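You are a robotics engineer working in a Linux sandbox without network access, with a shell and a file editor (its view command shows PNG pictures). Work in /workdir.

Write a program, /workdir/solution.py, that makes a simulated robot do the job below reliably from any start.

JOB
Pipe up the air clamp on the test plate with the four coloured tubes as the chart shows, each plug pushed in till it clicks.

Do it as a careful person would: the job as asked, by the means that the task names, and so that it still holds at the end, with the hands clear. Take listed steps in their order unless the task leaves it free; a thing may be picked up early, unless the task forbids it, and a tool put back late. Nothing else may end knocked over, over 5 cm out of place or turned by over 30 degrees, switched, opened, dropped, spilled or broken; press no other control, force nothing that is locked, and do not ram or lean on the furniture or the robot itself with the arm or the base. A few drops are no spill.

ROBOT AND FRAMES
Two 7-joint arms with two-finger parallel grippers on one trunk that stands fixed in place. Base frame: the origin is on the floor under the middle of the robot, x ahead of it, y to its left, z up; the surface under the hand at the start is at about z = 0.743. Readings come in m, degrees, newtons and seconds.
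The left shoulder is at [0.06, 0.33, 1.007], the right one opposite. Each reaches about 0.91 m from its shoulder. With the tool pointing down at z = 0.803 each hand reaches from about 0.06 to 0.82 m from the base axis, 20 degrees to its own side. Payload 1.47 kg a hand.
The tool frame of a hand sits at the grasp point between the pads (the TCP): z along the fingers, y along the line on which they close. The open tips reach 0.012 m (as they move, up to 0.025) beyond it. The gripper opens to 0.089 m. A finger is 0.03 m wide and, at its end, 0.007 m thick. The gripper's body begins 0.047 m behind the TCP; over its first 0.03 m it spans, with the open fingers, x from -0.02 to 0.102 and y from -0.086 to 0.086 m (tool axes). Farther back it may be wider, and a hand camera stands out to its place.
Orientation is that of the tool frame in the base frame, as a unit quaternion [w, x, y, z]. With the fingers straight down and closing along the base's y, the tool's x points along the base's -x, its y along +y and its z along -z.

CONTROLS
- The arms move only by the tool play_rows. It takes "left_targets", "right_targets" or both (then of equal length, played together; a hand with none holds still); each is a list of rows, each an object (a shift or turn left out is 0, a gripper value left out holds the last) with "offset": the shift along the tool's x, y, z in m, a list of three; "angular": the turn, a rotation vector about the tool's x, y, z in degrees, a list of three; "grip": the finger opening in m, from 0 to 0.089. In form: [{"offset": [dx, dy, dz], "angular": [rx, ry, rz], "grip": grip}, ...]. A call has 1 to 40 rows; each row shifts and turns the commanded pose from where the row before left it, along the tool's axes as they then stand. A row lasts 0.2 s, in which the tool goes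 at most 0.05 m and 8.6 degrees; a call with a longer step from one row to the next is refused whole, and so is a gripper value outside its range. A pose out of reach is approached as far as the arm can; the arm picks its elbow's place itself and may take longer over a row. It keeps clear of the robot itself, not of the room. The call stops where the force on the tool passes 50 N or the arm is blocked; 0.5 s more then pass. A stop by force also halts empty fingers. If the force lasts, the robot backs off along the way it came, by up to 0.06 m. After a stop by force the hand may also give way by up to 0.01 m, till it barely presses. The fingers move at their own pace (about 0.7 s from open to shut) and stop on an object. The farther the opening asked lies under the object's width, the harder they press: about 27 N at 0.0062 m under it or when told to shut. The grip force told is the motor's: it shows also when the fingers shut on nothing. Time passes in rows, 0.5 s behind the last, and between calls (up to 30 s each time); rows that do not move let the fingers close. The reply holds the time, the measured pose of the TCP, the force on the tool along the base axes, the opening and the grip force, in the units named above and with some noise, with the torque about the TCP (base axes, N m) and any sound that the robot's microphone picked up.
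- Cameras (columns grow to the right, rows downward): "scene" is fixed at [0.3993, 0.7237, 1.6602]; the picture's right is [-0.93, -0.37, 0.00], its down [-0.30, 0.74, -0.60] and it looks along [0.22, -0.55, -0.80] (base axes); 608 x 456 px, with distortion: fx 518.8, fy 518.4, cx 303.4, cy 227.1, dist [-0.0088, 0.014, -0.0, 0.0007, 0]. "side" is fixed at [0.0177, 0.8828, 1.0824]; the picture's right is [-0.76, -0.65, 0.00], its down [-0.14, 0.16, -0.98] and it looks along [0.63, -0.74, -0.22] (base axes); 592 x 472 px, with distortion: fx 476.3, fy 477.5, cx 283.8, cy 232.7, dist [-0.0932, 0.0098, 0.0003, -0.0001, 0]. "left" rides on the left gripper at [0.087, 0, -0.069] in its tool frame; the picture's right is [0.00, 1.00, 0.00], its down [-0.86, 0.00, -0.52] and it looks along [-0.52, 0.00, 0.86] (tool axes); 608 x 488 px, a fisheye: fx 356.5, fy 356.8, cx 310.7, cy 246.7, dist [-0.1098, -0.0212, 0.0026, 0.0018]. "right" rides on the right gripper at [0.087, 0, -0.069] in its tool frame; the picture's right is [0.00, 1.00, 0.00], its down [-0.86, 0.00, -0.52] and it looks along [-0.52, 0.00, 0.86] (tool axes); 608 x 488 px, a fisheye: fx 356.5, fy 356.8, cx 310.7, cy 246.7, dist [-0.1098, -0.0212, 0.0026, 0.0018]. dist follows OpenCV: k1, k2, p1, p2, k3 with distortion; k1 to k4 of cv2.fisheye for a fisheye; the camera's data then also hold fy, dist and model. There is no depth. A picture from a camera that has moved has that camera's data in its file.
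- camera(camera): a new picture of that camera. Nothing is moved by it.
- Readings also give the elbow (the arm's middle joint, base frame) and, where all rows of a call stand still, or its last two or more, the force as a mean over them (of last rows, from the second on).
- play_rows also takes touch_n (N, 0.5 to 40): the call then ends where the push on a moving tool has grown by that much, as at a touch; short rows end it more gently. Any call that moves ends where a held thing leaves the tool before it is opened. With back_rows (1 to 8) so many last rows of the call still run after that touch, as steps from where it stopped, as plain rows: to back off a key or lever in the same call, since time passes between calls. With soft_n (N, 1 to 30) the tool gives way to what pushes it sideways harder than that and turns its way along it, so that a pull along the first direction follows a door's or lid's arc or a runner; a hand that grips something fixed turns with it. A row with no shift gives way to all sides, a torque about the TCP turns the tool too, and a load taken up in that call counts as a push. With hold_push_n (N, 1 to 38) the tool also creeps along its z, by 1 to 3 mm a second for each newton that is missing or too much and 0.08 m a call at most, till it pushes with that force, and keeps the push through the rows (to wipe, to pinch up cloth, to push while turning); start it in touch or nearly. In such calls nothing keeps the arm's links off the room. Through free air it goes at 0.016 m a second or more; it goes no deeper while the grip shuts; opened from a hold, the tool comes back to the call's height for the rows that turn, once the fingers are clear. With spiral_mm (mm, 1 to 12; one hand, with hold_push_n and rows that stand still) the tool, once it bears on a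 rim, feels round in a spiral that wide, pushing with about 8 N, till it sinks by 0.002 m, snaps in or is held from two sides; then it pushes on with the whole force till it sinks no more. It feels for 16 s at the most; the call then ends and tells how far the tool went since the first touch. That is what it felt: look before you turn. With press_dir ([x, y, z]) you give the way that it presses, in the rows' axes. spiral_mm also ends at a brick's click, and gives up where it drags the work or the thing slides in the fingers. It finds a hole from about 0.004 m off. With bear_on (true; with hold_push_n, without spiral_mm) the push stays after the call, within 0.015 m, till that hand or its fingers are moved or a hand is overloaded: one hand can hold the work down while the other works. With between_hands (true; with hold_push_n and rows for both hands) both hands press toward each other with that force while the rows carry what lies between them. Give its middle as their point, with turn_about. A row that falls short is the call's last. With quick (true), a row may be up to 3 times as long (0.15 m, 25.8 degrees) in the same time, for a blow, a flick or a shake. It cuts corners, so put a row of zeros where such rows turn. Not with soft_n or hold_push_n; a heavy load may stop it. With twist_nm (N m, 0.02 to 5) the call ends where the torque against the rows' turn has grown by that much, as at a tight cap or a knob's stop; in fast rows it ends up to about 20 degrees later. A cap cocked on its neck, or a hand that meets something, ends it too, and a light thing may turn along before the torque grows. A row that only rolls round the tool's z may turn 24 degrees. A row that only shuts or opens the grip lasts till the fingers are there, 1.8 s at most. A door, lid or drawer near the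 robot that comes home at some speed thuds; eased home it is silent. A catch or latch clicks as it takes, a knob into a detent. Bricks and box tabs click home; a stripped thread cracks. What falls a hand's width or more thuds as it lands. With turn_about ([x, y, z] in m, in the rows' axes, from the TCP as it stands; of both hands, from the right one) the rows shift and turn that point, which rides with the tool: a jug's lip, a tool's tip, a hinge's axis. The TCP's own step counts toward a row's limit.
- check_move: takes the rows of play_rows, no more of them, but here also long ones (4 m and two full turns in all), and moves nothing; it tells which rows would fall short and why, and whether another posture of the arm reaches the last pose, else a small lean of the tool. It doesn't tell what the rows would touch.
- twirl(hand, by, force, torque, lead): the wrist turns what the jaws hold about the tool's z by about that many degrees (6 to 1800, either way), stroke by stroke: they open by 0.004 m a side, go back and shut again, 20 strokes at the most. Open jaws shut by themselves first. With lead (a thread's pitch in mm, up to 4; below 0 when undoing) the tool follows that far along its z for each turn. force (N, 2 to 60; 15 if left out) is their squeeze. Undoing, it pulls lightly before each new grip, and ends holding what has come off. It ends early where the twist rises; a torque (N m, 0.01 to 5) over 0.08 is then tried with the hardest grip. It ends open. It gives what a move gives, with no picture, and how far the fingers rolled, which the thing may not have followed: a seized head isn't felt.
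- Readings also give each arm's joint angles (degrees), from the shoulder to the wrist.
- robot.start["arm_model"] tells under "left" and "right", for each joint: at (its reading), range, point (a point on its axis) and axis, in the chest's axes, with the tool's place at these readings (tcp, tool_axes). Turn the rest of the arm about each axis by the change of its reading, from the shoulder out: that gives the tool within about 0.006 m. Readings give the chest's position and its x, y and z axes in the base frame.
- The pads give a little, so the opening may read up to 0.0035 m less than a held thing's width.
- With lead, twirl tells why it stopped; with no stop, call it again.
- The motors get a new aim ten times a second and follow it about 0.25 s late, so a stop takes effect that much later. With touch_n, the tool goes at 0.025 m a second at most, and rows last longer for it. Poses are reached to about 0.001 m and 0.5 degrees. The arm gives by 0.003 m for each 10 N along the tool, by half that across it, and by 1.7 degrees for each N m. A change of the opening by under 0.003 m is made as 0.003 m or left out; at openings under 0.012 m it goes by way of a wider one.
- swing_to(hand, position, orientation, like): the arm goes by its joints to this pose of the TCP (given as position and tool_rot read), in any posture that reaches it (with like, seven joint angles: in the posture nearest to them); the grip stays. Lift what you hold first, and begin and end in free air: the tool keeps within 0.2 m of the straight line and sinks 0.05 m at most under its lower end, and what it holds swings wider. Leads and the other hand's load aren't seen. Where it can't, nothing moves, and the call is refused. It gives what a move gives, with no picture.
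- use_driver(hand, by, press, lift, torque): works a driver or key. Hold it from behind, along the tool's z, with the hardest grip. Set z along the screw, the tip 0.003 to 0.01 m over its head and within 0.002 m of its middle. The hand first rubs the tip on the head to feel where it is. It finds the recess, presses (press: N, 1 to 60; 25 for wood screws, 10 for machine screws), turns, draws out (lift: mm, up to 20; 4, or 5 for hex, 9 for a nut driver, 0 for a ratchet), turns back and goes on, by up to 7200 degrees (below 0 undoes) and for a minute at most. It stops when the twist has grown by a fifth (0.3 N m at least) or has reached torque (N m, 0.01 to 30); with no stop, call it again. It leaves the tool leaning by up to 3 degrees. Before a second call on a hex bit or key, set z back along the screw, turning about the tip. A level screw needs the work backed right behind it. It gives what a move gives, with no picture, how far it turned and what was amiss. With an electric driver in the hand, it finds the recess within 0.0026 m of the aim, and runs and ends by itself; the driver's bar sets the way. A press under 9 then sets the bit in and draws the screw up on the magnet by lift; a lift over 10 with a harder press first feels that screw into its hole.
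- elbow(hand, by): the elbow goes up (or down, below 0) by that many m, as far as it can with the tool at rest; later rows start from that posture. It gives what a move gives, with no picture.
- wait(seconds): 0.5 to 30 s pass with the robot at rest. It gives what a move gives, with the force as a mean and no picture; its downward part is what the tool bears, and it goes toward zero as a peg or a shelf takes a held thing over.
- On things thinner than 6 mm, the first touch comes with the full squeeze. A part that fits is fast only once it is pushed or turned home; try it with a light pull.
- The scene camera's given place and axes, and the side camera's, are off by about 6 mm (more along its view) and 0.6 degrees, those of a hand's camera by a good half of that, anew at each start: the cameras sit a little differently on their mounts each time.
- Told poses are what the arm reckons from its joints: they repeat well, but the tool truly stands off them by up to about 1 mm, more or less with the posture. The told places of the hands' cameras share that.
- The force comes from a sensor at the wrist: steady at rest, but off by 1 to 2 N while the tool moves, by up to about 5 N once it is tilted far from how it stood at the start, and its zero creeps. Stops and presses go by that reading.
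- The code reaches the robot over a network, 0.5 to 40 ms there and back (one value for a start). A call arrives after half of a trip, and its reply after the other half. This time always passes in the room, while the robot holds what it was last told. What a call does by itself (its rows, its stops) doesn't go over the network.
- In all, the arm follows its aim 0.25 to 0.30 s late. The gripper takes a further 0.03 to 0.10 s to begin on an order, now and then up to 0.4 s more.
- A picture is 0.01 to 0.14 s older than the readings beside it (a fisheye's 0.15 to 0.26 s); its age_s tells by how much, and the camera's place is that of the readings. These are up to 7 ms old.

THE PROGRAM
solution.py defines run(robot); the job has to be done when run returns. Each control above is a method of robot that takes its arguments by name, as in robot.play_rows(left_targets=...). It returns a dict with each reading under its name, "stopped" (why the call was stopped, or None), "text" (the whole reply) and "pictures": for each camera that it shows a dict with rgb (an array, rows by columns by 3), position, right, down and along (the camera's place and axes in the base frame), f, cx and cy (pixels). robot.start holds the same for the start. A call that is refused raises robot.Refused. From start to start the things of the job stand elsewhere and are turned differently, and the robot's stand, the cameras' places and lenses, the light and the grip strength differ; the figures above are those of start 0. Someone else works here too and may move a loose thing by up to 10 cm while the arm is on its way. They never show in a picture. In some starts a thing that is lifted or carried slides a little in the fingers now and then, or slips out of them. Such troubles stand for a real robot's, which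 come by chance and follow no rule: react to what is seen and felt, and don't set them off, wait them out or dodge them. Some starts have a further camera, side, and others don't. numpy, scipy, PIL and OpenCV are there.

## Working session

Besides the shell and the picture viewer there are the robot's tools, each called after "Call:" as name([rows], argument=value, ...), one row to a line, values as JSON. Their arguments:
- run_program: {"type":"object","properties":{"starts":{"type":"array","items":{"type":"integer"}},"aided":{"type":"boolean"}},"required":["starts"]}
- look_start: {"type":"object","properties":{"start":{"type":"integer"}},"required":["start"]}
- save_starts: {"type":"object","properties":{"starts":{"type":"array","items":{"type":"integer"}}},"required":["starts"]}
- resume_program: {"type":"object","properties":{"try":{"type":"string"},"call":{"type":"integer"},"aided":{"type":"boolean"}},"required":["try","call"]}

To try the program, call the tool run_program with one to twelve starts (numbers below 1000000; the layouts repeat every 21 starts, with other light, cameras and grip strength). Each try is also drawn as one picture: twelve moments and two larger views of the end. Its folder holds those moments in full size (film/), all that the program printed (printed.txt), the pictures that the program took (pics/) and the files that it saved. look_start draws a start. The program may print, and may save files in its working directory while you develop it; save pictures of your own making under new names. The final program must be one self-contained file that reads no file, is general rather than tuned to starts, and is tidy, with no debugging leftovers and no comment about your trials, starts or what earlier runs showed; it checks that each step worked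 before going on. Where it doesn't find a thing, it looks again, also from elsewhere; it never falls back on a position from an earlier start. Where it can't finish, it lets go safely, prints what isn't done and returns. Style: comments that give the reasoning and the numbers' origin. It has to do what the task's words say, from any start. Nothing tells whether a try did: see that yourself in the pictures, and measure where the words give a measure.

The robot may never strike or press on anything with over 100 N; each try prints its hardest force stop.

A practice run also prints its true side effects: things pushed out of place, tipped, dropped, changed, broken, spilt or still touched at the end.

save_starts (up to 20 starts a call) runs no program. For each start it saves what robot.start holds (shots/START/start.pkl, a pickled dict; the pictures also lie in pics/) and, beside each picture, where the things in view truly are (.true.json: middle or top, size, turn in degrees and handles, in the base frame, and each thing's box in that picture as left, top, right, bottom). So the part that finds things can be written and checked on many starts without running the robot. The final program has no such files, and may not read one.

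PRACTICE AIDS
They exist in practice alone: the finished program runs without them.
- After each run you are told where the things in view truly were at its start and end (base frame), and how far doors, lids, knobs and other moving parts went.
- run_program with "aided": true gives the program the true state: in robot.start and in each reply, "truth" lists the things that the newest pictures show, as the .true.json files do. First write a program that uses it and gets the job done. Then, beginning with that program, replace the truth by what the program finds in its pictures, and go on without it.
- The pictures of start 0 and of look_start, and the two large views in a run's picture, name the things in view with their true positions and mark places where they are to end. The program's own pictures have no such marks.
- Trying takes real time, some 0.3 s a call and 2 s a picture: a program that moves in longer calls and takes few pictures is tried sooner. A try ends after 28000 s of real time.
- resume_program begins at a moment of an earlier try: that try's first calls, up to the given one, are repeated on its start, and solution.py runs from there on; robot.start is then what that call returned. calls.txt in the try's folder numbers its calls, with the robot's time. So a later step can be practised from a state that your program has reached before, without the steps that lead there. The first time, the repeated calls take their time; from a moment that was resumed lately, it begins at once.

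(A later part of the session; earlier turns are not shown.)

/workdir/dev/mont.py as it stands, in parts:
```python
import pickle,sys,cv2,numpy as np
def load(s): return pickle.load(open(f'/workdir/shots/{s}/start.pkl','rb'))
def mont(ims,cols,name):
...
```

View /workdir/view/z.png

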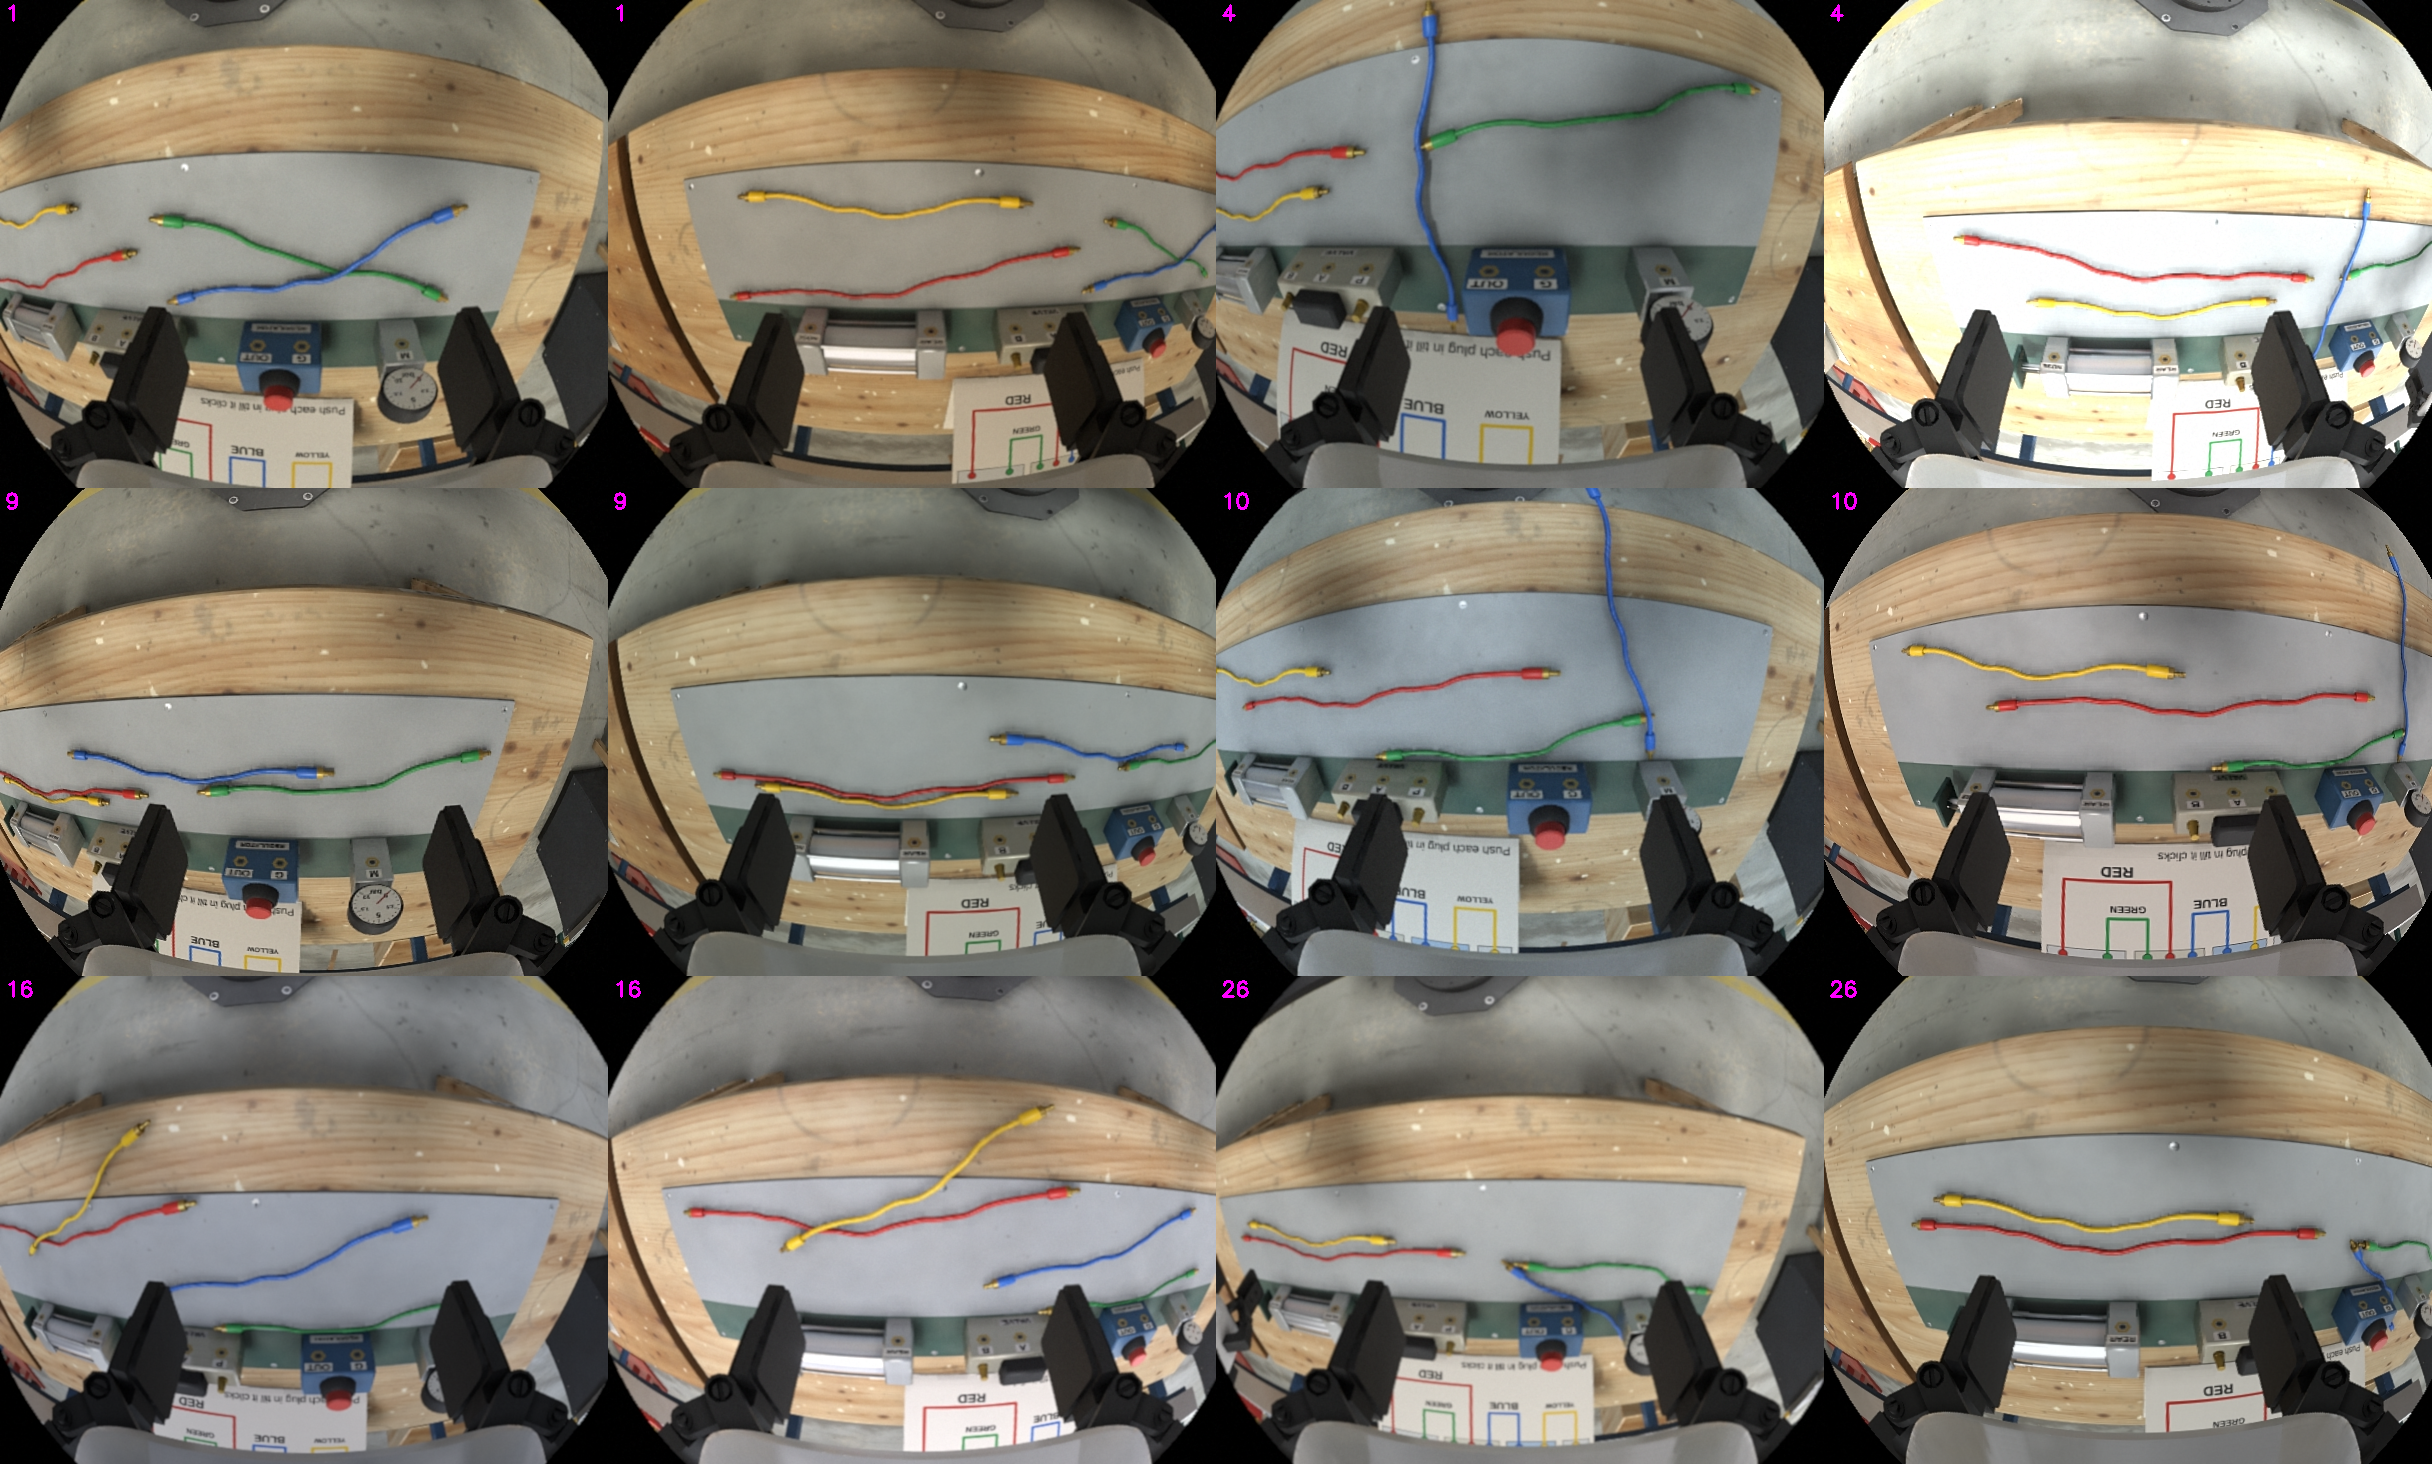

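```bash
mkdir -p /workdir/src; cd /workdir/src; cat > p1_head.py <<'E'
"""Pipe up the air clamp: four tubes, eight push-in plugs."""
import itertools

import cv2
import numpy as np
from scipy.optimize import least_squares
from scipy.spatial.transform import Rotation

HANDS = ("left", "right")
SIDE = {"left": 1.0, "right": -1.0}
UP = np.array([0.0, 0.0, 1.0])

# ---------------------------------------------------------------- the work
# All sizes are in metres, measured in calibrated hand-camera pictures.  The plate's frame has its
# origin in port A; u points into the ports, v to the left along their row, and w up.
CHART = {"yellow": ("M", "G"), "blue": ("OUT", "P"), "red": ("A", "NOSE"), "green": ("B", "REAR")}
PORT_V = {"M": 0.340, "G": 0.225, "OUT": 0.175, "P": 0.050, "A": 0.0, "B": -0.050,
          "REAR": -0.161, "NOSE": -0.319}
PORT_Z = 0.790          # first guess of the ports' height; the survey measures it
PLATE_W = -0.0445       # the plate's top
TABLE_W = -0.0500       # the bench under the 5.5 mm plate
E
cat > p2_geom.py <<'E'


# ---------------------------------------------------------------- geometry
def unit(v):
    return v / np.linalg.norm(v, axis=-1, keepdims=True)


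def wrap(degrees):
    return (degrees + 180.0) % 360.0 - 180.0


def heading(yaw, pitch=0.0):
    a, b = np.radians([yaw, pitch])
    return np.array([np.cos(a) * np.cos(b), np.sin(a) * np.cos(b), np.sin(b)])


def bearing(v):
    return np.degrees(np.arctan2(v[1], v[0]))


def pose(point, yaw, tilt=0.0, roll=0.0):
    """A hand's pose: TCP, then yaw (the way the tool's -x points, which is the way the camera looks
    and a held plug points), tilt (fingers forward) and roll, in degrees.  Yaw is not wrapped."""
    return np.array([*point, yaw, tilt, roll], float)


def axes(at):
    turn = Rotation.from_euler("ZYX", [at[3], -at[4], at[5]], degrees=True)
    return turn.as_matrix() * [-1.0, 1.0, -1.0]


def moved(at, by):
    return pose(at[:3] + by, *at[3:])


class Plate:
    """Where the test plate lies: port A and the heading into the ports."""

    def __init__(self, origin, yaw):
        self.origin, self.yaw = np.array(origin, float), float(yaw)
        self.axes = np.array([heading(yaw), heading(yaw + 90.0), UP])

    def to_base(self, uvw):
        return self.origin + np.asarray(uvw, float) @ self.axes

    def to_plate(self, xyz):
        return (np.asarray(xyz, float) - self.origin) @ self.axes.T

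    def port(self, name):
        return self.to_base([0.0, PORT_V[name], 0.0])


class View:
    """One picture of a hand's fisheye, with the hand's pose at that moment."""

    def __init__(self, hand, picture, at, mount=np.zeros(6)):
        self.hand, self.at, self.rgb = hand, at, picture["rgb"]
        self.focal = np.array([picture["f"], picture["fy"]])
        self.centre = np.array([picture["cx"], picture["cy"]])
        self.dist = np.array(picture["dist"], float)
        self.told_place = np.array(picture["position"], float)
        told = np.array([picture["right"], picture["down"], picture["along"]]).T
        self.told_axes = Rotation.from_matrix(told).as_matrix()
        self.set_mount(mount)

    def set_mount(self, mount):
        """Allow for how the camera really sits on the hand: a shift and a turn in its own axes."""
        self.place = self.told_place + self.told_axes @ mount[:3]
        self.axes = self.told_axes @ Rotation.from_rotvec(mount[3:]).as_matrix()

    def project(self, points):
        q = (np.asarray(points) - self.place) @ self.axes
        r = np.hypot(q[..., 0], q[..., 1]) + 1e-12
        angle = np.minimum(np.arctan2(r, q[..., 2]), 1.3)   # the lens model folds back farther out
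        bent = angle * (1.0 + angle ** 2 * np.polyval(self.dist[::-1], angle ** 2))
        return q[..., :2] * (bent / r)[..., None] * self.focal + self.centre

    def rays(self, pixels):
        xy = (np.asarray(pixels, float) - self.centre) / self.focal
        bent = np.linalg.norm(xy, axis=-1) + 1e-12
        angle = bent.copy()
        for _ in range(8):
            angle = np.minimum(bent / (1.0 + angle ** 2 * np.polyval(self.dist[::-1], angle ** 2)), 1.3)
        q = np.concatenate([xy * (np.sin(angle) / bent)[..., None], np.cos(angle)[..., None]], -1)
        return q @ self.axes.T

    def on_plane(self, pixels, point, normal):
        d = self.rays(pixels)
        return self.place + d * (((point - self.place) @ normal) / (d @ normal))[..., None]

    def flatten(self, image, corner, across, down, shape):
        """The picture as it would look painted on a plane: one pixel per step across and down."""
        coarse = 8      # the lens bends so slowly that every eighth point is enough to compute
        rows, cols = [(np.arange(n // coarse + 3) - 0.5) * coarse - 0.5 for n in shape]
        grid = self.project(corner + rows[:, None, None] * down + cols[:, None] * across)
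        grid = cv2.resize(grid.astype(np.float32), None, fx=coarse, fy=coarse)
        grid = grid[coarse:coarse + shape[0], coarse:coarse + shape[1]]
        return cv2.remap(image, grid, None, cv2.INTER_LINEAR)
E
cat > p3_ports.py <<'E'


# ---------------------------------------------------------------- finding the ports
def brassiness(view):
    """Yellow against blue, as a ratio, so that shade and exposure drop out."""
    rgb = view.rgb.astype(np.float32)
    return np.log((rgb[..., 0] + rgb[..., 1] + 16.0) / (2.0 * rgb[..., 2] + 16.0))


def ring_match(view, middle, yaw, half_width, half_height, step):
    """How well a port's brass ring (a hexagon of 16.4 mm round one of 10 mm) matches at each point
    of an upright patch.  Gives the scores and a function from their indices to points."""
    k = int(0.011 / step)
    y, z = np.abs(np.mgrid[-k:k + 1, -k:k + 1][::-1]) * step
    size = np.maximum(z, 0.5 * z + 0.866 * y)
    pixel = np.linalg.norm(middle - view.place) / view.focal[0]
    ring = cv2.GaussianBlur(((size > 0.005) & (size < 0.0082)).astype(np.float32), (0, 0),
                            np.clip(pixel, 0.0005, 0.0012) / step)
    across, down = heading(yaw - 90.0) * step, -UP * step
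    cols, rows = int(half_width / step), int(half_height / step)
    patch = view.flatten(brassiness(view), middle - (cols + k) * across - (rows + k) * down,
                         across, down, (2 * (rows + k) + 1, 2 * (cols + k) + 1))
    score = cv2.matchTemplate(patch, ring, cv2.TM_CCOEFF_NORMED)
    # Brass stands out from steel or paint by about 1 in this measure: ignore fainter patterns.
    contrast = cv2.matchTemplate(patch, ring, cv2.TM_CCOEFF) / (ring.var() * ring.size)
    score[contrast < 0.2] = 0.0
    return score, lambda i, j: middle + np.multiply.outer(j - cols, across) + np.multiply.outer(i - rows, down)


def see_port(view, point, yaw, within):
    """The pixel of the empty port that lies within some distance of the point, or None."""
    score, place = ring_match(view, point, yaw, within, within, 0.00025)
    i, j = np.unravel_index(score.argmax(), score.shape)
    if score[i, j] < 0.82 or not (0 < i < score.shape[0] - 1 and 0 < j < score.shape[1] - 1):
        return None
    di, dj = [0.5 * (a - c) / (a - 2.0 * b + c) for a, b, c in (score[i - 1:i + 2, j], score[i, j - 1:j + 2])]
    return view.project(place(i + di, j + dj))


def find_plate(views):
    """Look for brass rings on upright planes across the bench, then for the ports' spacing in them."""
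    spots = []
    for view, x in itertools.product(views, np.arange(0.52, 0.90, 0.03)):
        score, place = ring_match(view, np.array([x, view.place[1], PORT_Z]), 0.0, 0.35, 0.022, 0.001)
        i, j = np.nonzero((score > 0.7) & (score == cv2.dilate(score, np.ones((15, 15), np.uint8))))
        points = view.on_plane(view.project(place(i, j)), UP * PORT_Z, UP)
        spots += zip(score[i, j], points)
    rings, weights = [], []
    for score, point in sorted(spots, key=lambda spot: -spot[0]):
        if len(rings) < 30 and all(np.linalg.norm(point - other) > 0.015 for other in rings):
            rings.append(point)
            weights.append(score)
    best, plate = 3.6, None     # five of the eight ports at least
    for a, b in itertools.permutations(rings, 2):
        yaw = wrap(bearing(a - b) - 90.0)
        for va, vb in itertools.combinations(PORT_V.values(), 2):
            if abs(yaw) < 35.0 and va - vb > 0.1 and abs(np.linalg.norm(a - b) - (va - vb)) < 0.012:
                guess = Plate((a + b - heading(yaw + 90.0) * (va + vb)) / 2.0, yaw)
                gaps = np.linalg.norm([rings - guess.port(name) for name in PORT_V], axis=2)
                fit = (np.array(weights) * np.maximum(1.0 - (gaps / 0.02) ** 2, 0.0)).max(1).sum()
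                if fit > best:
                    best, plate = fit, guess
    return plate


def adjust(views, plate, mounts, within):
    """Fit the plate's pose and both cameras' mounts to all sightings of ports in the views."""
    seen = []
    for view in views:
        pixels = {name: see_port(view, plate.port(name), plate.yaw, within) for name in PORT_V}
        names = [name for name in PORT_V if pixels[name] is not None]
        if names:
            seen.append((view, names, np.array([pixels[name] for name in names])))

    def unpack(x):
        fitted = dict(zip(HANDS, x[4:].reshape(2, 6)))
        for view in views:
            view.set_mount(fitted[view.hand])
        return Plate(x[:3], np.degrees(x[3])), fitted

    def misfit(x):
        fitted = unpack(x)[0]
        errors = [(view.project([fitted.port(name) for name in names]) - pixels).ravel() / 0.5
                  for view, names, pixels in seen]
        # The mounts are said to be off by some 3 mm (more along the view) and 0.35 degrees.
        return np.concatenate(errors + [x[4:] / np.tile([0.003, 0.003, 0.006, 0.007, 0.007, 0.007], 2)])

    start = np.r_[plate.origin, np.radians(plate.yaw), mounts["left"], mounts["right"]]
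    fit = least_squares(misfit, start, x_scale=1e-3, loss="soft_l1")
    counts = {hand: sum(len(names) for view, names, _ in seen if view.hand == hand) for hand in HANDS}
    return (*unpack(fit.x), counts)
E
cat > /workdir/dev/lib.py <<'E'
import sys,glob,json,pickle,os,types,numpy as np,cv2
np.set_printoptions(suppress=True,precision=4,linewidth=170)
def source(): return ''.join(open(f).read() for f in sorted(glob.glob('/workdir/src/p*.py')))
S=types.ModuleType('S'); open('/tmp/_sol.py','w').write(source()); exec(compile(source(),'/tmp/_sol.py','exec'),S.__dict__)
def load(s): return pickle.load(open(f'/workdir/shots/{s}/start.pkl','rb'))
def mont(ims,cols,name='/workdir/view/z.png'):
    h=max(i.shape[0] for i in ims); w=max(i.shape[1] for i in ims)
    rows=(len(ims)+cols-1)//cols
    M=np.zeros((h*rows,w*cols,3),np.uint8)
    for k,i in enumerate(ims):
        M[(k//cols)*h:(k//cols)*h+i.shape[0],(k%cols)*w:(k%cols)*w+i.shape[1]]=i
    cv2.imwrite(name,M[:,:,::-1])
def label(im,t,sc=0.7):
    im=np.ascontiguousarray(im).copy(); cv2.putText(im,str(t),(5,20),0,sc,(255,0,255),2 if sc>0.5 else 1); return im
E
cd /workdir; cat > dev/u1.py <<'E'
from lib import *
import time
for s in range(40):
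    d=load(s); t=time.time()
    V=[S.View(h,d['pictures'][h],None) for h in S.HANDS]
    p=S.find_plate(V); t1=time.time()-t
    if p is None: print(s,None); continue
    p2,m,c=S.adjust(V,p,{h:np.zeros(6) for h in S.HANDS},0.012)
    print(s,p.origin,round(p.yaw,1),p2.origin,round(p2.yaw,1),c,round(t1,2),round(time.time()-t,2))
E
python3 dev/u1.py
```

```text
0 [0.7061 0.0504 0.79  ] -1.0 [0.7103 0.0503 0.7872] -0.2 {'left': 2, 'right': 3} 0.12 0.21
1 [ 0.661  -0.0005  0.79  ] 0.2 [0.658  0.0004 0.7928] -0.2 {'left': 4, 'right': 2} 0.12 0.2
2 [ 0.6622 -0.0514  0.79  ] 0.3 [ 0.6602 -0.0516  0.792 ] 0.2 {'left': 4, 'right': 3} 0.07 0.12
3 [0.6607 0.0002 0.79  ] 0.6 [0.6614 0.001  0.7885] 0.1 {'left': 1, 'right': 2} 0.06 0.11
4 [ 0.709  -0.0025  0.79  ] -0.0 [ 0.7112 -0.0028  0.787 ] -0.1 {'left': 3, 'right': 2} 0.06 0.11
5 [0.7122 0.052  0.79  ] -1.6 [0.7097 0.0507 0.7921] -0.0 {'left': 2, 'right': 1} 0.06 0.12
6 [0.6671 0.0474 0.79  ] 1.4 [0.6587 0.0473 0.7958] 0.4 {'left': 4, 'right': 4} 0.08 0.13
7 [ 0.6563 -0.0503  0.79  ] 0.7 [ 0.6591 -0.0496  0.7877] 0.1 {'left': 4, 'right': 2} 0.07 0.12
8 [0.6614 0.0523 0.79  ] -1.4 [0.6582 0.0514 0.794 ] 0.0 {'left': 3, 'right': 3} 0.08 0.15
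9 [ 0.7116 -0.1538  0.79  ] -0.7 [ 0.7126 -0.1538  0.7897] -0.2 {'left': 3, 'right': 2} 0.08 0.14
10 [ 0.6114 -0.0535  0.79  ] 0.1 [ 0.6119 -0.0533  0.7888] -0.3 {'left': 4, 'right': 5} 0.08 0.14
11 [ 0.6096 -0.0494  0.79  ] 0.1 [ 0.6128 -0.0495  0.7864] 0.2 {'left': 2, 'right': 1} 0.09 0.14
12 [ 0.6557 -0.0504  0.79  ] 0.3 [ 0.6574 -0.0499  0.7884] -0.1 {'left': 3, 'right': 4} 0.07 0.13
13 [ 0.6661 -0.0501  0.79  ] -0.9 [ 0.6584 -0.0493  0.7967] 0.2 {'left': 4, 'right': 3} 0.07 0.13
14 [ 0.7072 -0.0024  0.79  ] -0.4 [ 0.7114 -0.0018  0.7871] -0.6 {'left': 1, 'right': 1} 0.07 0.13
15 [ 0.6609 -0.1532  0.79  ] -0.2 [ 0.6609 -0.1532  0.79  ] -0.2 {'left': 0, 'right': 0} 0.07 0.11
16 [ 0.7111 -0.0015  0.79  ] -1.0 [ 0.7104 -0.0018  0.7909] -0.3 {'left': 1, 'right': 3} 0.08 0.16
17 [ 0.708  -0.0479  0.79  ] -1.0 [ 0.7103 -0.0472  0.7859] -0.2 {'left': 0, 'right': 2} 0.09 0.13
18 None
19 [ 0.7104 -0.0979  0.79  ] 0.4 [ 0.7104 -0.0979  0.79  ] 0.2 {'left': 0, 'right': 4} 0.08 0.12
20 [ 0.705  -0.1501  0.79  ] -0.3 [ 0.7057 -0.1531  0.7894] -0.3 {'left': 0, 'right': 1} 0.07 0.12
21 [0.7125 0.0466 0.79  ] 0.4 [0.7137 0.0481 0.7888] -0.2 {'left': 1, 'right': 3} 0.08 0.14
22 [ 0.6588 -0.0048  0.79  ] -0.0 [ 0.6578 -0.0047  0.7912] 0.2 {'left': 3, 'right': 3} 0.08 0.12
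23 None
24 [0.659  0.0007 0.79  ] 0.1 [0.659  0.0007 0.7904] -0.2 {'left': 3, 'right': 3} 0.07 0.12
25 [0.7099 0.0001 0.79  ] 0.3 [0.7079 0.0003 0.792 ] -0.0 {'left': 3, 'right': 2} 0.08 0.12
26 None
27 [0.6645 0.0487 0.79  ] 1.2 [0.6625 0.0491 0.7913] 0.4 {'left': 1, 'right': 4} 0.07 0.13
28 [ 0.6604 -0.0534  0.79  ] 0.4 [ 0.6646 -0.054   0.7866] 0.3 {'left': 1, 'right': 2} 0.07 0.12
29 [0.6577 0.0471 0.79  ] 0.6 [0.6603 0.0476 0.788 ] 0.1 {'left': 2, 'right': 4} 0.08 0.14
30 [ 0.7085 -0.1503  0.79  ] 1.0 [ 0.707  -0.1477  0.787 ] 1.0 {'left': 1, 'right': 0} 0.06 0.12
31 None
32 [ 0.6071 -0.0498  0.79  ] -0.2 [ 0.6094 -0.0497  0.7873] 0.1 {'left': 4, 'right': 3} 0.07 0.12
33 [ 0.6624 -0.0519  0.79  ] -0.7 [ 0.6576 -0.0515  0.7944] -0.1 {'left': 5, 'right': 4} 0.06 0.12
34 [ 0.6568 -0.0479  0.79  ] -0.6 [ 0.6567 -0.0482  0.7899] 0.1 {'left': 5, 'right': 4} 0.07 0.12
35 [ 0.7026 -0.0054  0.79  ] 1.3 [ 0.7052 -0.004   0.7895] -0.4 {'left': 2, 'right': 2} 0.07 0.12
36 [ 0.6561 -0.1501  0.79  ] -0.5 [ 0.6566 -0.1498  0.7894] -0.1 {'left': 5, 'right': 2} 0.06 0.11
37 [ 0.7104 -0.0032  0.79  ] -0.4 [ 0.7086 -0.0033  0.7915] -0.3 {'left': 2, 'right': 3} 0.07 0.11
38 [ 0.7106 -0.0536  0.79  ] 0.6 [ 0.7087 -0.0534  0.7921] -0.3 {'left': 3, 'right': 5} 0.06 0.11
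39 [0.7156 0.0478 0.79  ] 0.7 [0.7123 0.0474 0.7924] 0.2 {'left': 2, 'right': 2} 0.06 0.11
```

```bash
cd /workdir/src; cat > p6_rig.py <<'E'


# ---------------------------------------------------------------- moving the arms
class Trouble(Exception):
    """A step did not work; the message says how."""


def shoulder(hand):
    return np.array([0.06, 0.33 * SIDE[hand], 1.007])


def rows_along(path, step, turn):
    """Rows for play_rows that lead through a list of poses, with no row longer than step or turn."""
    poses = [path[0]]
    for a, b in zip(path, path[1:]):
        n = int(max(np.linalg.norm(b[:3] - a[:3]) / step, np.linalg.norm(b[3:] - a[3:]) / turn)) + 1
        poses += [a + (b - a) * (k + 1) / n for k in range(n)]
    return [{"offset": ((b[:3] - a[:3]) @ axes(a)).tolist(),
             "angular": Rotation.from_matrix(axes(a).T @ axes(b)).as_rotvec(degrees=True).tolist()}
            for a, b in zip(poses, poses[1:])]


class Rig:
    """The two arms, with their latest readings."""

    def __init__(self, robot):
        self.robot, self.now = robot, dict(robot.start)
        self.mounts = {hand: np.zeros(6) for hand in HANDS}

    def call(self, tool, **arguments):
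        reply = getattr(self.robot, tool)(**arguments)
        self.now.update(reply)
        return reply

    def at(self, hand):
        """The hand's pose.  Its last joint stops where the yaw equals the arm's own bearing, so the
        yaw is counted from there: 0 to 360 degrees more than that bearing."""
        point, (w, x, y, z) = np.array(self.now[hand + "_position"]), self.now[hand + "_tool_rot"]
        turn = Rotation.from_matrix(Rotation.from_quat([x, y, z, w]).as_matrix() * [-1.0, 1.0, -1.0])
        yaw, pitch, roll = turn.as_euler("ZYX", degrees=True)
        near = bearing(point - shoulder(hand)) + 180.0 + SIDE[hand] * self.now[hand + "_joint angles"][6]
        return pose(point, near + wrap(yaw - near), -pitch, roll)

    def wound(self, hand, to, slack=12.0):
        """The same pose with the yaw that the wrist can turn to; by swinging its elbow the arm gains
        some slack at both ends, so there the nearer way is taken."""
        zero = bearing(to[:3] - shoulder(hand))
        yaws = [yaw for yaw in zero + (to[3] - zero) % 360.0 + [-360.0, 0.0, 360.0]
                if -slack <= yaw - zero <= 360.0 + slack]
        now = self.at(hand)[3]
        return pose(to[:3], min(yaws, key=lambda yaw: abs(yaw - now)), *to[4:])

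    def play(self, paths, step=0.045, turn=8.0, grip=None, rest=0, **options):
        """Move one or both hands through lists of poses.  Gives the last reply."""
        rows = {hand: rows_along([self.at(hand), *path], step, turn) for hand, path in paths.items()}
        count = max(map(len, rows.values())) + rest
        for hand in rows:
            rows[hand] += [{}] * (count - len(rows[hand]))
            if grip is not None:
                rows[hand][0]["grip"] = grip
        for k in range(0, count, 40):
            reply = self.call("play_rows", **{hand + "_targets": rows[hand][k:k + 40] for hand in rows}, **options)
            if reply["stopped"]:
                break
        return reply

    def go(self, paths, **options):
        """Move through free air, and make sure that the hands got there."""
        for _ in range(2):
            reply = self.play(paths, **options)
            if reply["stopped"]:
                raise Trouble("a move was stopped: " + reply["stopped"])
            errors = np.abs([self.at(hand) - path[-1] for hand, path in paths.items()])
            if errors[:, :3].max() < 0.006 and errors[:, 3:].max() < 2.5:
                return
            paths = {hand: path[-1:] for hand, path in paths.items()}
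        raise Trouble("a pose was out of reach")

    def settle(self, hand, to):
        """The joints stick by a millimetre or two: step again until the reading agrees."""
        for _ in range(3):
            if np.linalg.norm(self.at(hand)[:3] - to[:3]) < 0.0005:
                break
            self.go({hand: [to]}, step=0.012)

    def look(self, hand):
        """A picture; the hand has to have been still for 0.3 s, as a fisheye's picture is that old."""
        picture = self.call("camera", camera=hand)["pictures"][hand]
        return View(hand, picture, self.at(hand), self.mounts[hand])

    def look_from(self, paths, **options):
        self.go(paths, rest=2, **options)
        return [self.look(hand) for hand in paths]
E
cat > p7_survey.py <<'E'


# ---------------------------------------------------------------- the survey
OPEN = 0.026            # jaws 6.5 mm wider than a plug on each side
TRAVEL_Z = 0.96         # fingertips 35 mm over the tallest part, the gauge


def survey(rig):
    """Find the plate, then look at its ports from several sides to calibrate both cameras."""
    def both(place, yaw, tilt, roll=0.0):
        return rig.look_from({hand: [rig.wound(hand, pose(place(s), *(yaw(s), tilt, roll * s)))]
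                              for hand, s in SIDE.items()}, grip=OPEN)

    views, plate = [], None
    for x, y, z in ((0.51, 0.17, 0.97), (0.56, 0.25, 0.97), (0.46, 0.14, 0.97), (0.60, 0.14, 1.04)):
        views += both(lambda s: [x, s * y, z], lambda s: 0.0, 15.0)
        plate = find_plate(views)
        if plate:
            break
    else:
        raise Trouble("the test plate's ports were not found")
    for u, v, z, yaw, tilt, roll in ((-0.13, 0.15, 0.87, 0.0, 22.0, 0.0), (-0.07, 0.17, 0.95, 50.0, 8.0, 0.0),
                                     (-0.12, 0.20, 0.91, 15.0, 12.0, 22.0)):
        views += both(lambda s: plate.to_base([u, s * v, z - PORT_Z]), lambda s: plate.yaw + s * yaw, tilt, roll)
    for within in (0.016, 0.005):
        plate, rig.mounts, counts = adjust(views, plate, rig.mounts, within)
    print("plate", plate.origin.round(4), round(plate.yaw, 2), counts, rig.mounts)
    return plate
E
cat > /workdir/dev/hook.py <<'E'


# ---- development logging
import pickle as _pk
_LOG=[]; _TAG=['']
_look=Rig.look
def _look2(self,hand):
    v=_look(self,hand)
    pic=dict(self.now['pictures'][hand]); 
    _pk.dump(dict(hand=hand,pic=pic,at=v.at,mount=self.mounts[hand],tag=_TAG[0],truth=self.now.get('truth'),t=self.now.get('t'),width=self.now[hand+'_width']),open('v%03d.pkl'%len(_LOG),'wb'))
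    print('   [pic %d %s %s t=%.1f]'%(len(_LOG),hand,_TAG[0],self.now.get('t',0)))
    _LOG.append(1)
    return v
Rig.look=_look2
_call=Rig.call
def _call2(self,tool,**a):
    r=_call(self,tool,**a)
    if tool not in('camera','check_move'):
        hs=[h for h in HANDS if h+'_targets' in a or a.get('hand')==h]
        ex=[l for l in r['text'].split('\n') if not l.startswith(('t:','left_','right_','chest','left joints allow','right joints allow','stops so far','stopped in','truth'))]
        print('   t%.1f %s'%(r.get('t',0),tool[:4]),*['%s %s w%.4f F%s J%s'%(h[0],np.r_[self.at(h)[:3].round(4),self.at(h)[3:].round(1)].tolist(),self.now[h+'_width'],self.now[h+'_wrist_force'],[round(j) for j in self.now[h+'_joint angles']]) for h in hs],(r['stopped'] or '')[:80],str(ex)[:300] if ex else '')
    return r
Rig.call=_call2
np.set_printoptions(suppress=True,precision=4,linewidth=200)
E
cat > /workdir/dev/e8.py <<'E'

def run(robot):
    rig=Rig(robot); _TAG[0]='cal'
    plate=survey(rig)
    _pk.dump((plate.origin,plate.yaw,rig.mounts),open('plate.pkl','wb'))
    _TAG[0]='over'
    rig.look_from({h:[rig.wound(h,pose(plate.to_base([-0.10,s*0.2,0.25]),plate.yaw,-8))] for h,s in SIDE.items()})
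    T=rig.now['truth']; T=T['things'] if isinstance(T,dict) else T
    T0=robot.start['truth']; T0=T0['things'] if isinstance(T0,dict) else T0
    paths={}
    k=int(plate.origin[0]*1e5)%2
    for h,cols in (('left',('blue','green')),('right',('yellow','yellow','red'))):
        for col in np.roll(cols,int(plate.origin[1]*1e5)%6):
            pl=[t for t in T0 if col in t['name'] and 'plug' in t['name'] and np.linalg.norm((np.array(t['centre'])-shoulder(h))[:2])<0.66 and plate.to_plate(t['centre'])[0]<-0.04 and SIDE[h]*plate.to_plate(t['centre'])[1]>0.14]
            tb=[t for t in T0 if col in t['name'] and 'tube' in t['name']]
            if pl and tb:
                P=np.array(pl[0]['centre']); E=min(map(np.array,tb[0]['corners']),key=lambda c:np.linalg.norm(c-P)); yaw=bearing(P-E)
                paths[h]=(P,yaw); print(h,col,P,yaw); break
    _TAG[0]='close'
    if paths:
        rig.look_from({h:[rig.wound(h,pose([*(P+heading(yaw+90)*0.07*np.sign(heading(yaw+90)[0]*-1)+0.04*heading(yaw))[:2],0.93],yaw,0))] for h,(P,yaw) in paths.items()})
        rig.look_from({h:[rig.wound(h,pose(P+[0,0,0.065]-0.01*heading(yaw),yaw,10))] for h,(P,yaw) in paths.items()})
E
cd /workdir; cat > dev/build.sh <<'E'
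#!/bin/bash
cd /workdir
if [ "$1" = final ]; then cat src/p*.py > solution.py; else cat src/p*.py dev/hook.py $1 > solution.py; fi
python3 -m py_compile solution.py && wc -l solution.py
E
chmod +x dev/build.sh; dev/build.sh dev/e8.py
```

```text
377 solution.py
```

Call:
run_program(starts=[42,57], aided=true)

```text
start 42: the program ran to its end; ended at 16 s after 21 calls; force stops 0; side effects: none; picture: runs/010_start42/film.png
truly, at the start (base frame, m): yellow air tube middle [0.646, -0.219, 0.753]; yellow plug middle [0.553, -0.091, 0.752], turned 27.0 degrees; yellow plug middle [0.736, -0.349, 0.752], turned -138.0 degrees; blue air tube middle [0.692, 0.156, 0.75]; blue plug middle [0.685, 0.318, 0.752], turned -1.0 degrees; blue plug middle [0.677, -0.005, 0.752], turned 178.0 degrees; red air tube middle [0.621, -0.145, 0.75]; red plug middle [0.62, 0.087, 0.752], turned 0.0 degrees; red plug middle [0.597, -0.376, 0.752], turned 5.0 degrees; green air tube middle [0.654, 0.336, 0.75]; green plug middle [0.639, 0.493, 0.752], turned 2.0 degrees; green plug middle [0.645, 0.179, 0.752], turned -180.0 degrees
truly, at the end (base frame, m): yellow air tube middle [0.646, -0.219, 0.753]; yellow plug middle [0.553, -0.091, 0.752], turned 27.0 degrees; yellow plug middle [0.736, -0.349, 0.752], turned -138.0 degrees; blue air tube middle [0.692, 0.156, 0.75]; blue plug middle [0.685, 0.318, 0.752], turned -1.0 degrees; blue plug middle [0.677, -0.005, 0.752], turned 178.0 degrees; red air tube middle [0.621, -0.145, 0.75]; red plug middle [0.62, 0.087, 0.752], turned 0.0 degrees; red plug middle [0.597, -0.376, 0.752], turned 5.0 degrees; green air tube middle [0.654, 0.336, 0.75]; green plug middle [0.639, 0.493, 0.752], turned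 2.0 degrees; green plug middle [0.645, 0.179, 0.752], turned -180.0 degrees
   t1.6 play l [0.5096, 0.1703, 0.97, 0.0, 14.9, -0.2] w0.0255 F[0.1, 0.4, -0.4] J[93, -21, -66, 128, -34, 51, -135] r [0.51, -0.1701, 0.97, 359.9, 15.1, 0.1] w0.0255 F[0.1, -0.7, 0.5] J[83, -15, -58, 128, -26, 48, -140]  
   [pic 0 left cal t=1.6]
   [pic 1 right cal t=1.6]
   t3.5 play l [0.5817, 0.204, 0.8704, -0.7, 21.9, 0.1] w0.0255 F[-0.4, 0.1, 0.0] J[132, -21, -118, 128, -50, 29, -129] r [0.577, -0.0969, 0.8696, 358.9, 21.9, 0.1] w0.0260 F[0.0, 0.2, 0.3] J[76, 23, -50, 123, 16, 24, -162]  
   [pic 2 left cal t=3.5]
   [pic 3 right cal t=3.5]
   t5.9 play l [0.6411, 0.222, 0.9499, 49.2, 8.2, 0.0] w0.0255 F[0.2, 0.4, 0.1] J[152, -31, -127, 92, -35, 69, -98] r [0.6363, -0.1161, 0.9504, 309.5, 8.2, -0.2] w0.0260 F[-0.1, 0.0, 0.2] J[62, 40, -56, 83, 26, 71, -123]  
   [pic 4 left cal t=5.9]
   [pic 5 right cal t=5.9]
   t8.1 play l [0.5921, 0.2534, 0.9106, 14.2, 12.0, 22.0] w0.0255 F[-0.2, 0.4, 0.5] J[152, -27, -126, 104, -49, 73, -119] r [0.5872, -0.1471, 0.9098, 344.6, 12.1, -21.9] w0.0260 F[0.0, -0.3, -0.2] J[73, 38, -58, 96, 8, 66, -145]  
   [pic 6 left cal t=8.1]
   [pic 7 right cal t=8.1]
plate [0.7095 0.051  0.79  ] -0.27 {'left': 19, 'right': 15} {'left': array([ 0.0003,  0.0024, -0.0046,  0.0086, -0.0019, -0.0036]), 'right': array([ 0.0001,  0.001 ,  0.004 , -0.0049,  0.0032,  0.001 ])}
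   t10.5 play l [0.6104, 0.2517, 1.04, -0.2, -7.8, -0.1] w0.0255 F[-0.2, 0.5, -0.1] J[148, -36, -119, 72, -27, 96, -155] r [0.6088, -0.1484, 1.0403, 359.5, -8.1, -0.0] w0.0260 F[-0.4, -0.2, 0.2] J[44, 36, -44, 63, 25, 98, -174]  
   [pic 8 left over t=10.5]
   [pic 9 right over t=10.5]
left green [0.639 0.493 0.752] 93.01278750418334
right red [ 0.597 -0.376  0.752] -93.17983011986423
   t13.9 play l [0.567, 0.5293, 0.9301, 92.8, 0.0, 0.3] w0.0255 F[-0.2, 0.5, 0.1] J[120, -22, -135, 102, -17, 64, -97] r [0.5248, -0.4122, 0.9298, 266.8, -0.1, 0.1] w0.0260 F[0.1, -0.3, 0.2] J[66, 14, -80, 120, 16, 59, -109]  
   [pic 10 left close t=13.9]
   [pic 11 right close t=13.9]
   t15.7 play l [0.6399, 0.4837, 0.817, 93.4, 9.9, -0.1] w0.0255 F[-0.7, 0.0, 0.1] J[141, -39, -146, 95, -38, 56, -76] r [0.5978, -0.3663, 0.8163, 266.6, 10.0, 0.1] w0.0255 F[0.0, 0.0, 0.4] J[49, 40, -56, 110, 30, 50, -107]  
   [pic 12 left close t=15.7]
   [pic 13 right close t=15.7]

start 57: the program ran to its end; ended at 25 s after 22 calls; force stops 0; side effects: none; picture: runs/010_start57/film.png
truly, at the start (base frame, m): yellow air tube middle [0.519, -0.38, 0.75]; yellow plug middle [0.488, -0.226, 0.752], turned 8.0 degrees; yellow plug middle [0.527, -0.537, 0.752], turned -174.0 degrees; blue air tube middle [0.544, -0.009, 0.75]; blue plug middle [0.525, 0.152, 0.752], turned 3.0 degrees; blue plug middle [0.539, -0.171, 0.752], turned -179.0 degrees; red air tube middle [0.642, -0.389, 0.75]; red plug middle [0.634, -0.156, 0.752], turned -3.0 degrees; red plug middle [0.649, -0.622, 0.752], turned -178.0 degrees; green air tube middle [0.593, 0.128, 0.75]; green plug middle [0.594, 0.285, 0.752], turned -4.0 degrees; green plug middle [0.57, -0.027, 0.752], turned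 175.0 degrees
truly, at the end (base frame, m): yellow air tube middle [0.519, -0.38, 0.75]; yellow plug middle [0.488, -0.226, 0.752], turned 8.0 degrees; yellow plug middle [0.527, -0.537, 0.752], turned -174.0 degrees; blue air tube middle [0.544, -0.009, 0.75]; blue plug middle [0.525, 0.152, 0.752], turned 3.0 degrees; blue plug middle [0.539, -0.171, 0.752], turned -179.0 degrees; red air tube middle [0.642, -0.389, 0.75]; red plug middle [0.634, -0.156, 0.752], turned -3.0 degrees; red plug middle [0.649, -0.622, 0.752], turned -178.0 degrees; green air tube middle [0.593, 0.128, 0.75]; green plug middle [0.594, 0.285, 0.752], turned -4.0 degrees; green plug middle [0.57, -0.027, 0.752], turned 175.0 degrees
   t8.6 play l [0.5104, 0.1701, 0.9696, -0.2, 14.9, -0.1] w0.0256 F[-0.4, -0.5, 0.2] J[34, -8, -13, 129, -10, 45, -152] r [0.5117, -0.2028, 0.9726, 313.2, 13.1, -0.3] w0.0256 F[-0.1, 0.2, -0.1] J[4, -4, 17, 122, -13, 58, -106]  
   t10.7 play l [0.5104, 0.1701, 0.9696, -0.2, 14.9, -0.1] w0.0256 F[0.0, -0.8, 0.0] J[34, -8, -13, 129, -10, 45, -152] r [0.5103, -0.1701, 0.9702, 360.0, 15.2, -0.1] w0.0256 F[0.3, 0.0, -0.1] J[8, -8, 13, 130, -5, 44, -155]  
   [pic 0 left cal t=10.7]
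   [pic 1 right cal t=10.7]
   t12.9 play l [0.5298, -0.0033, 0.8702, 1.2, 22.0, 0.0] w0.0256 F[-0.6, -1.0, 0.6] J[43, 17, -5, 118, -25, 30, -120] r [0.5348, -0.3027, 0.8693, 361.0, 21.6, 0.2] w0.0256 F[0.0, 0.4, -0.2] J[1, -1, 2, 144, -2, 15, -176]  
   [pic 2 left cal t=12.9]
   [pic 3 right cal t=12.9]
   t15.3 play l [0.589, 0.0187, 0.9503, 51.2, 8.3, 0.1] w0.0256 F[0.0, -0.3, 0.2] J[41, 29, -10, 82, -4, 69, -95] r [0.595, -0.3214, 0.9508, 311.0, 8.3, 0.1] w0.0256 F[0.0, 0.1, -0.1] J[2, 9, 1, 110, -8, 56, -124]  
   [pic 4 left cal t=15.3]
   [pic 5 right cal t=15.3]
   t17.5 play l [0.5379, 0.0466, 0.9102, 16.2, 11.7, 21.6] w0.0256 F[-0.5, 0.5, 0.9] J[45, 28, -7, 89, -19, 75, -116] r [0.5464, -0.3531, 0.9098, 346.3, 11.9, -21.7] w0.0256 F[0.0, 0.0, -0.4] J[4, 5, 2, 123, -32, 53, -138]  
   [pic 6 left cal t=17.5]
   [pic 7 right cal t=17.5]
plate [ 0.6596 -0.1516  0.7914] 0.16 {'left': 15, 'right': 15} {'left': array([ 0.0005,  0.0022, -0.0018,  0.0002, -0.0008, -0.0039]), 'right': array([-0.0023, -0.001 ,  0.0023,  0.0006, -0.0009,  0.0101])}
   t20.2 play l [0.5594, 0.0482, 1.041, 0.1, -7.9, 0.2] w0.0256 F[0.4, 0.2, -0.3] J[28, 27, 0, 67, 4, 93, -152] r [0.5612, -0.3514, 1.041, 360.1, -8.1, -0.5] w0.0256 F[0.1, 0.0, -0.1] J[-39, 15, 44, 89, -10, 88, -175]  
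   [pic 8 left over t=20.2]
   [pic 9 right over t=20.2]
left green [0.594 0.285 0.752] 86.82016988013577
right yellow [ 0.527 -0.537  0.752] -83.99099404250548
   t23.4 play l [0.5253, 0.3287, 0.9292, 86.9, -0.1, 0.1] w0.0256 F[0.4, -0.2, 0.1] J[16, 2, -16, 122, 1, 57, -94] r [0.4611, -0.5838, 0.9287, 276.0, 0.2, -0.0] w0.0256 F[0.1, 0.1, -0.4] J[-56, 4, 24, 120, -2, 57, -127]  
   [pic 10 left close t=23.4]
   [pic 11 right close t=23.4]
   t25.2 play l [0.5938, 0.2748, 0.8171, 86.7, 10.0, 0.0] w0.0256 F[0.0, 0.2, 0.3] J[25, 25, -17, 111, -4, 46, -81] r [0.5262, -0.5261, 0.8177, 275.7, 9.6, 0.3] w0.0256 F[-0.1, 0.1, 0.0] J[-45, 18, 26, 123, -27, 38, -96]  
   [pic 12 left close t=25.2]
   [pic 13 right close t=25.2]
```

```bash
cd /workdir; python3 - <<'E'
s=open('dev/hook.py').read()
s=s.replace("_LOG=[]; _TAG=['']","_LOG=[]; _TAG=['']\n_F=open('dbg.txt','w',buffering=1)\ndef print(*a,**k):\n    _F.write(' '.join(map(str,a))+'\\n')\n")
open('dev/hook.py','w').write(s)
E
cat >> dev/lib.py <<'E'
def rundir(run):
    g=sorted(glob.glob(f'/workdir/runs/{run}')) or sorted(glob.glob(f'/workdir/runs/*_start{run}')); return g[-1]
def rec(run,i): return pickle.load(open(f'{rundir(run)}/v{i:03d}.pkl','rb'))
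def nrec(run): return len(glob.glob(rundir(run)+'/v*.pkl'))
def platef(run):
    o,y,m=pickle.load(open(rundir(run)+'/plate.pkl','rb')); return S.Plate(o,y),m
def view(run,i):
    e=rec(run,i); v=S.View(e['hand'],e['pic'],e['at'],platef(run)[1][e['hand']]); T=e['truth']; v.truth=(T['things'] if isinstance(T,dict) else T) or []; v.tag=e['tag']; return v
E
cat > dev/show.py <<'E'
from lib import *
run=sys.argv[1]; idx=eval(sys.argv[2]); cols=int(sys.argv[3]) if len(sys.argv)>3 else 4; sc=float(sys.argv[4]) if len(sys.argv)>4 else 0.75
mont([label(cv2.resize(rec(run,i)['pic']['rgb'],None,fx=sc,fy=sc,interpolation=cv2.INTER_AREA if sc<1 else cv2.INTER_CUBIC),f"{i} {rec(run,i)['tag']}") for i in idx if i<nrec(run)],cols)
E
python3 dev/show.py 57 "range(14)" 4 0.75; dev/build.sh dev/e8.py
```

```text
381 solution.py
```

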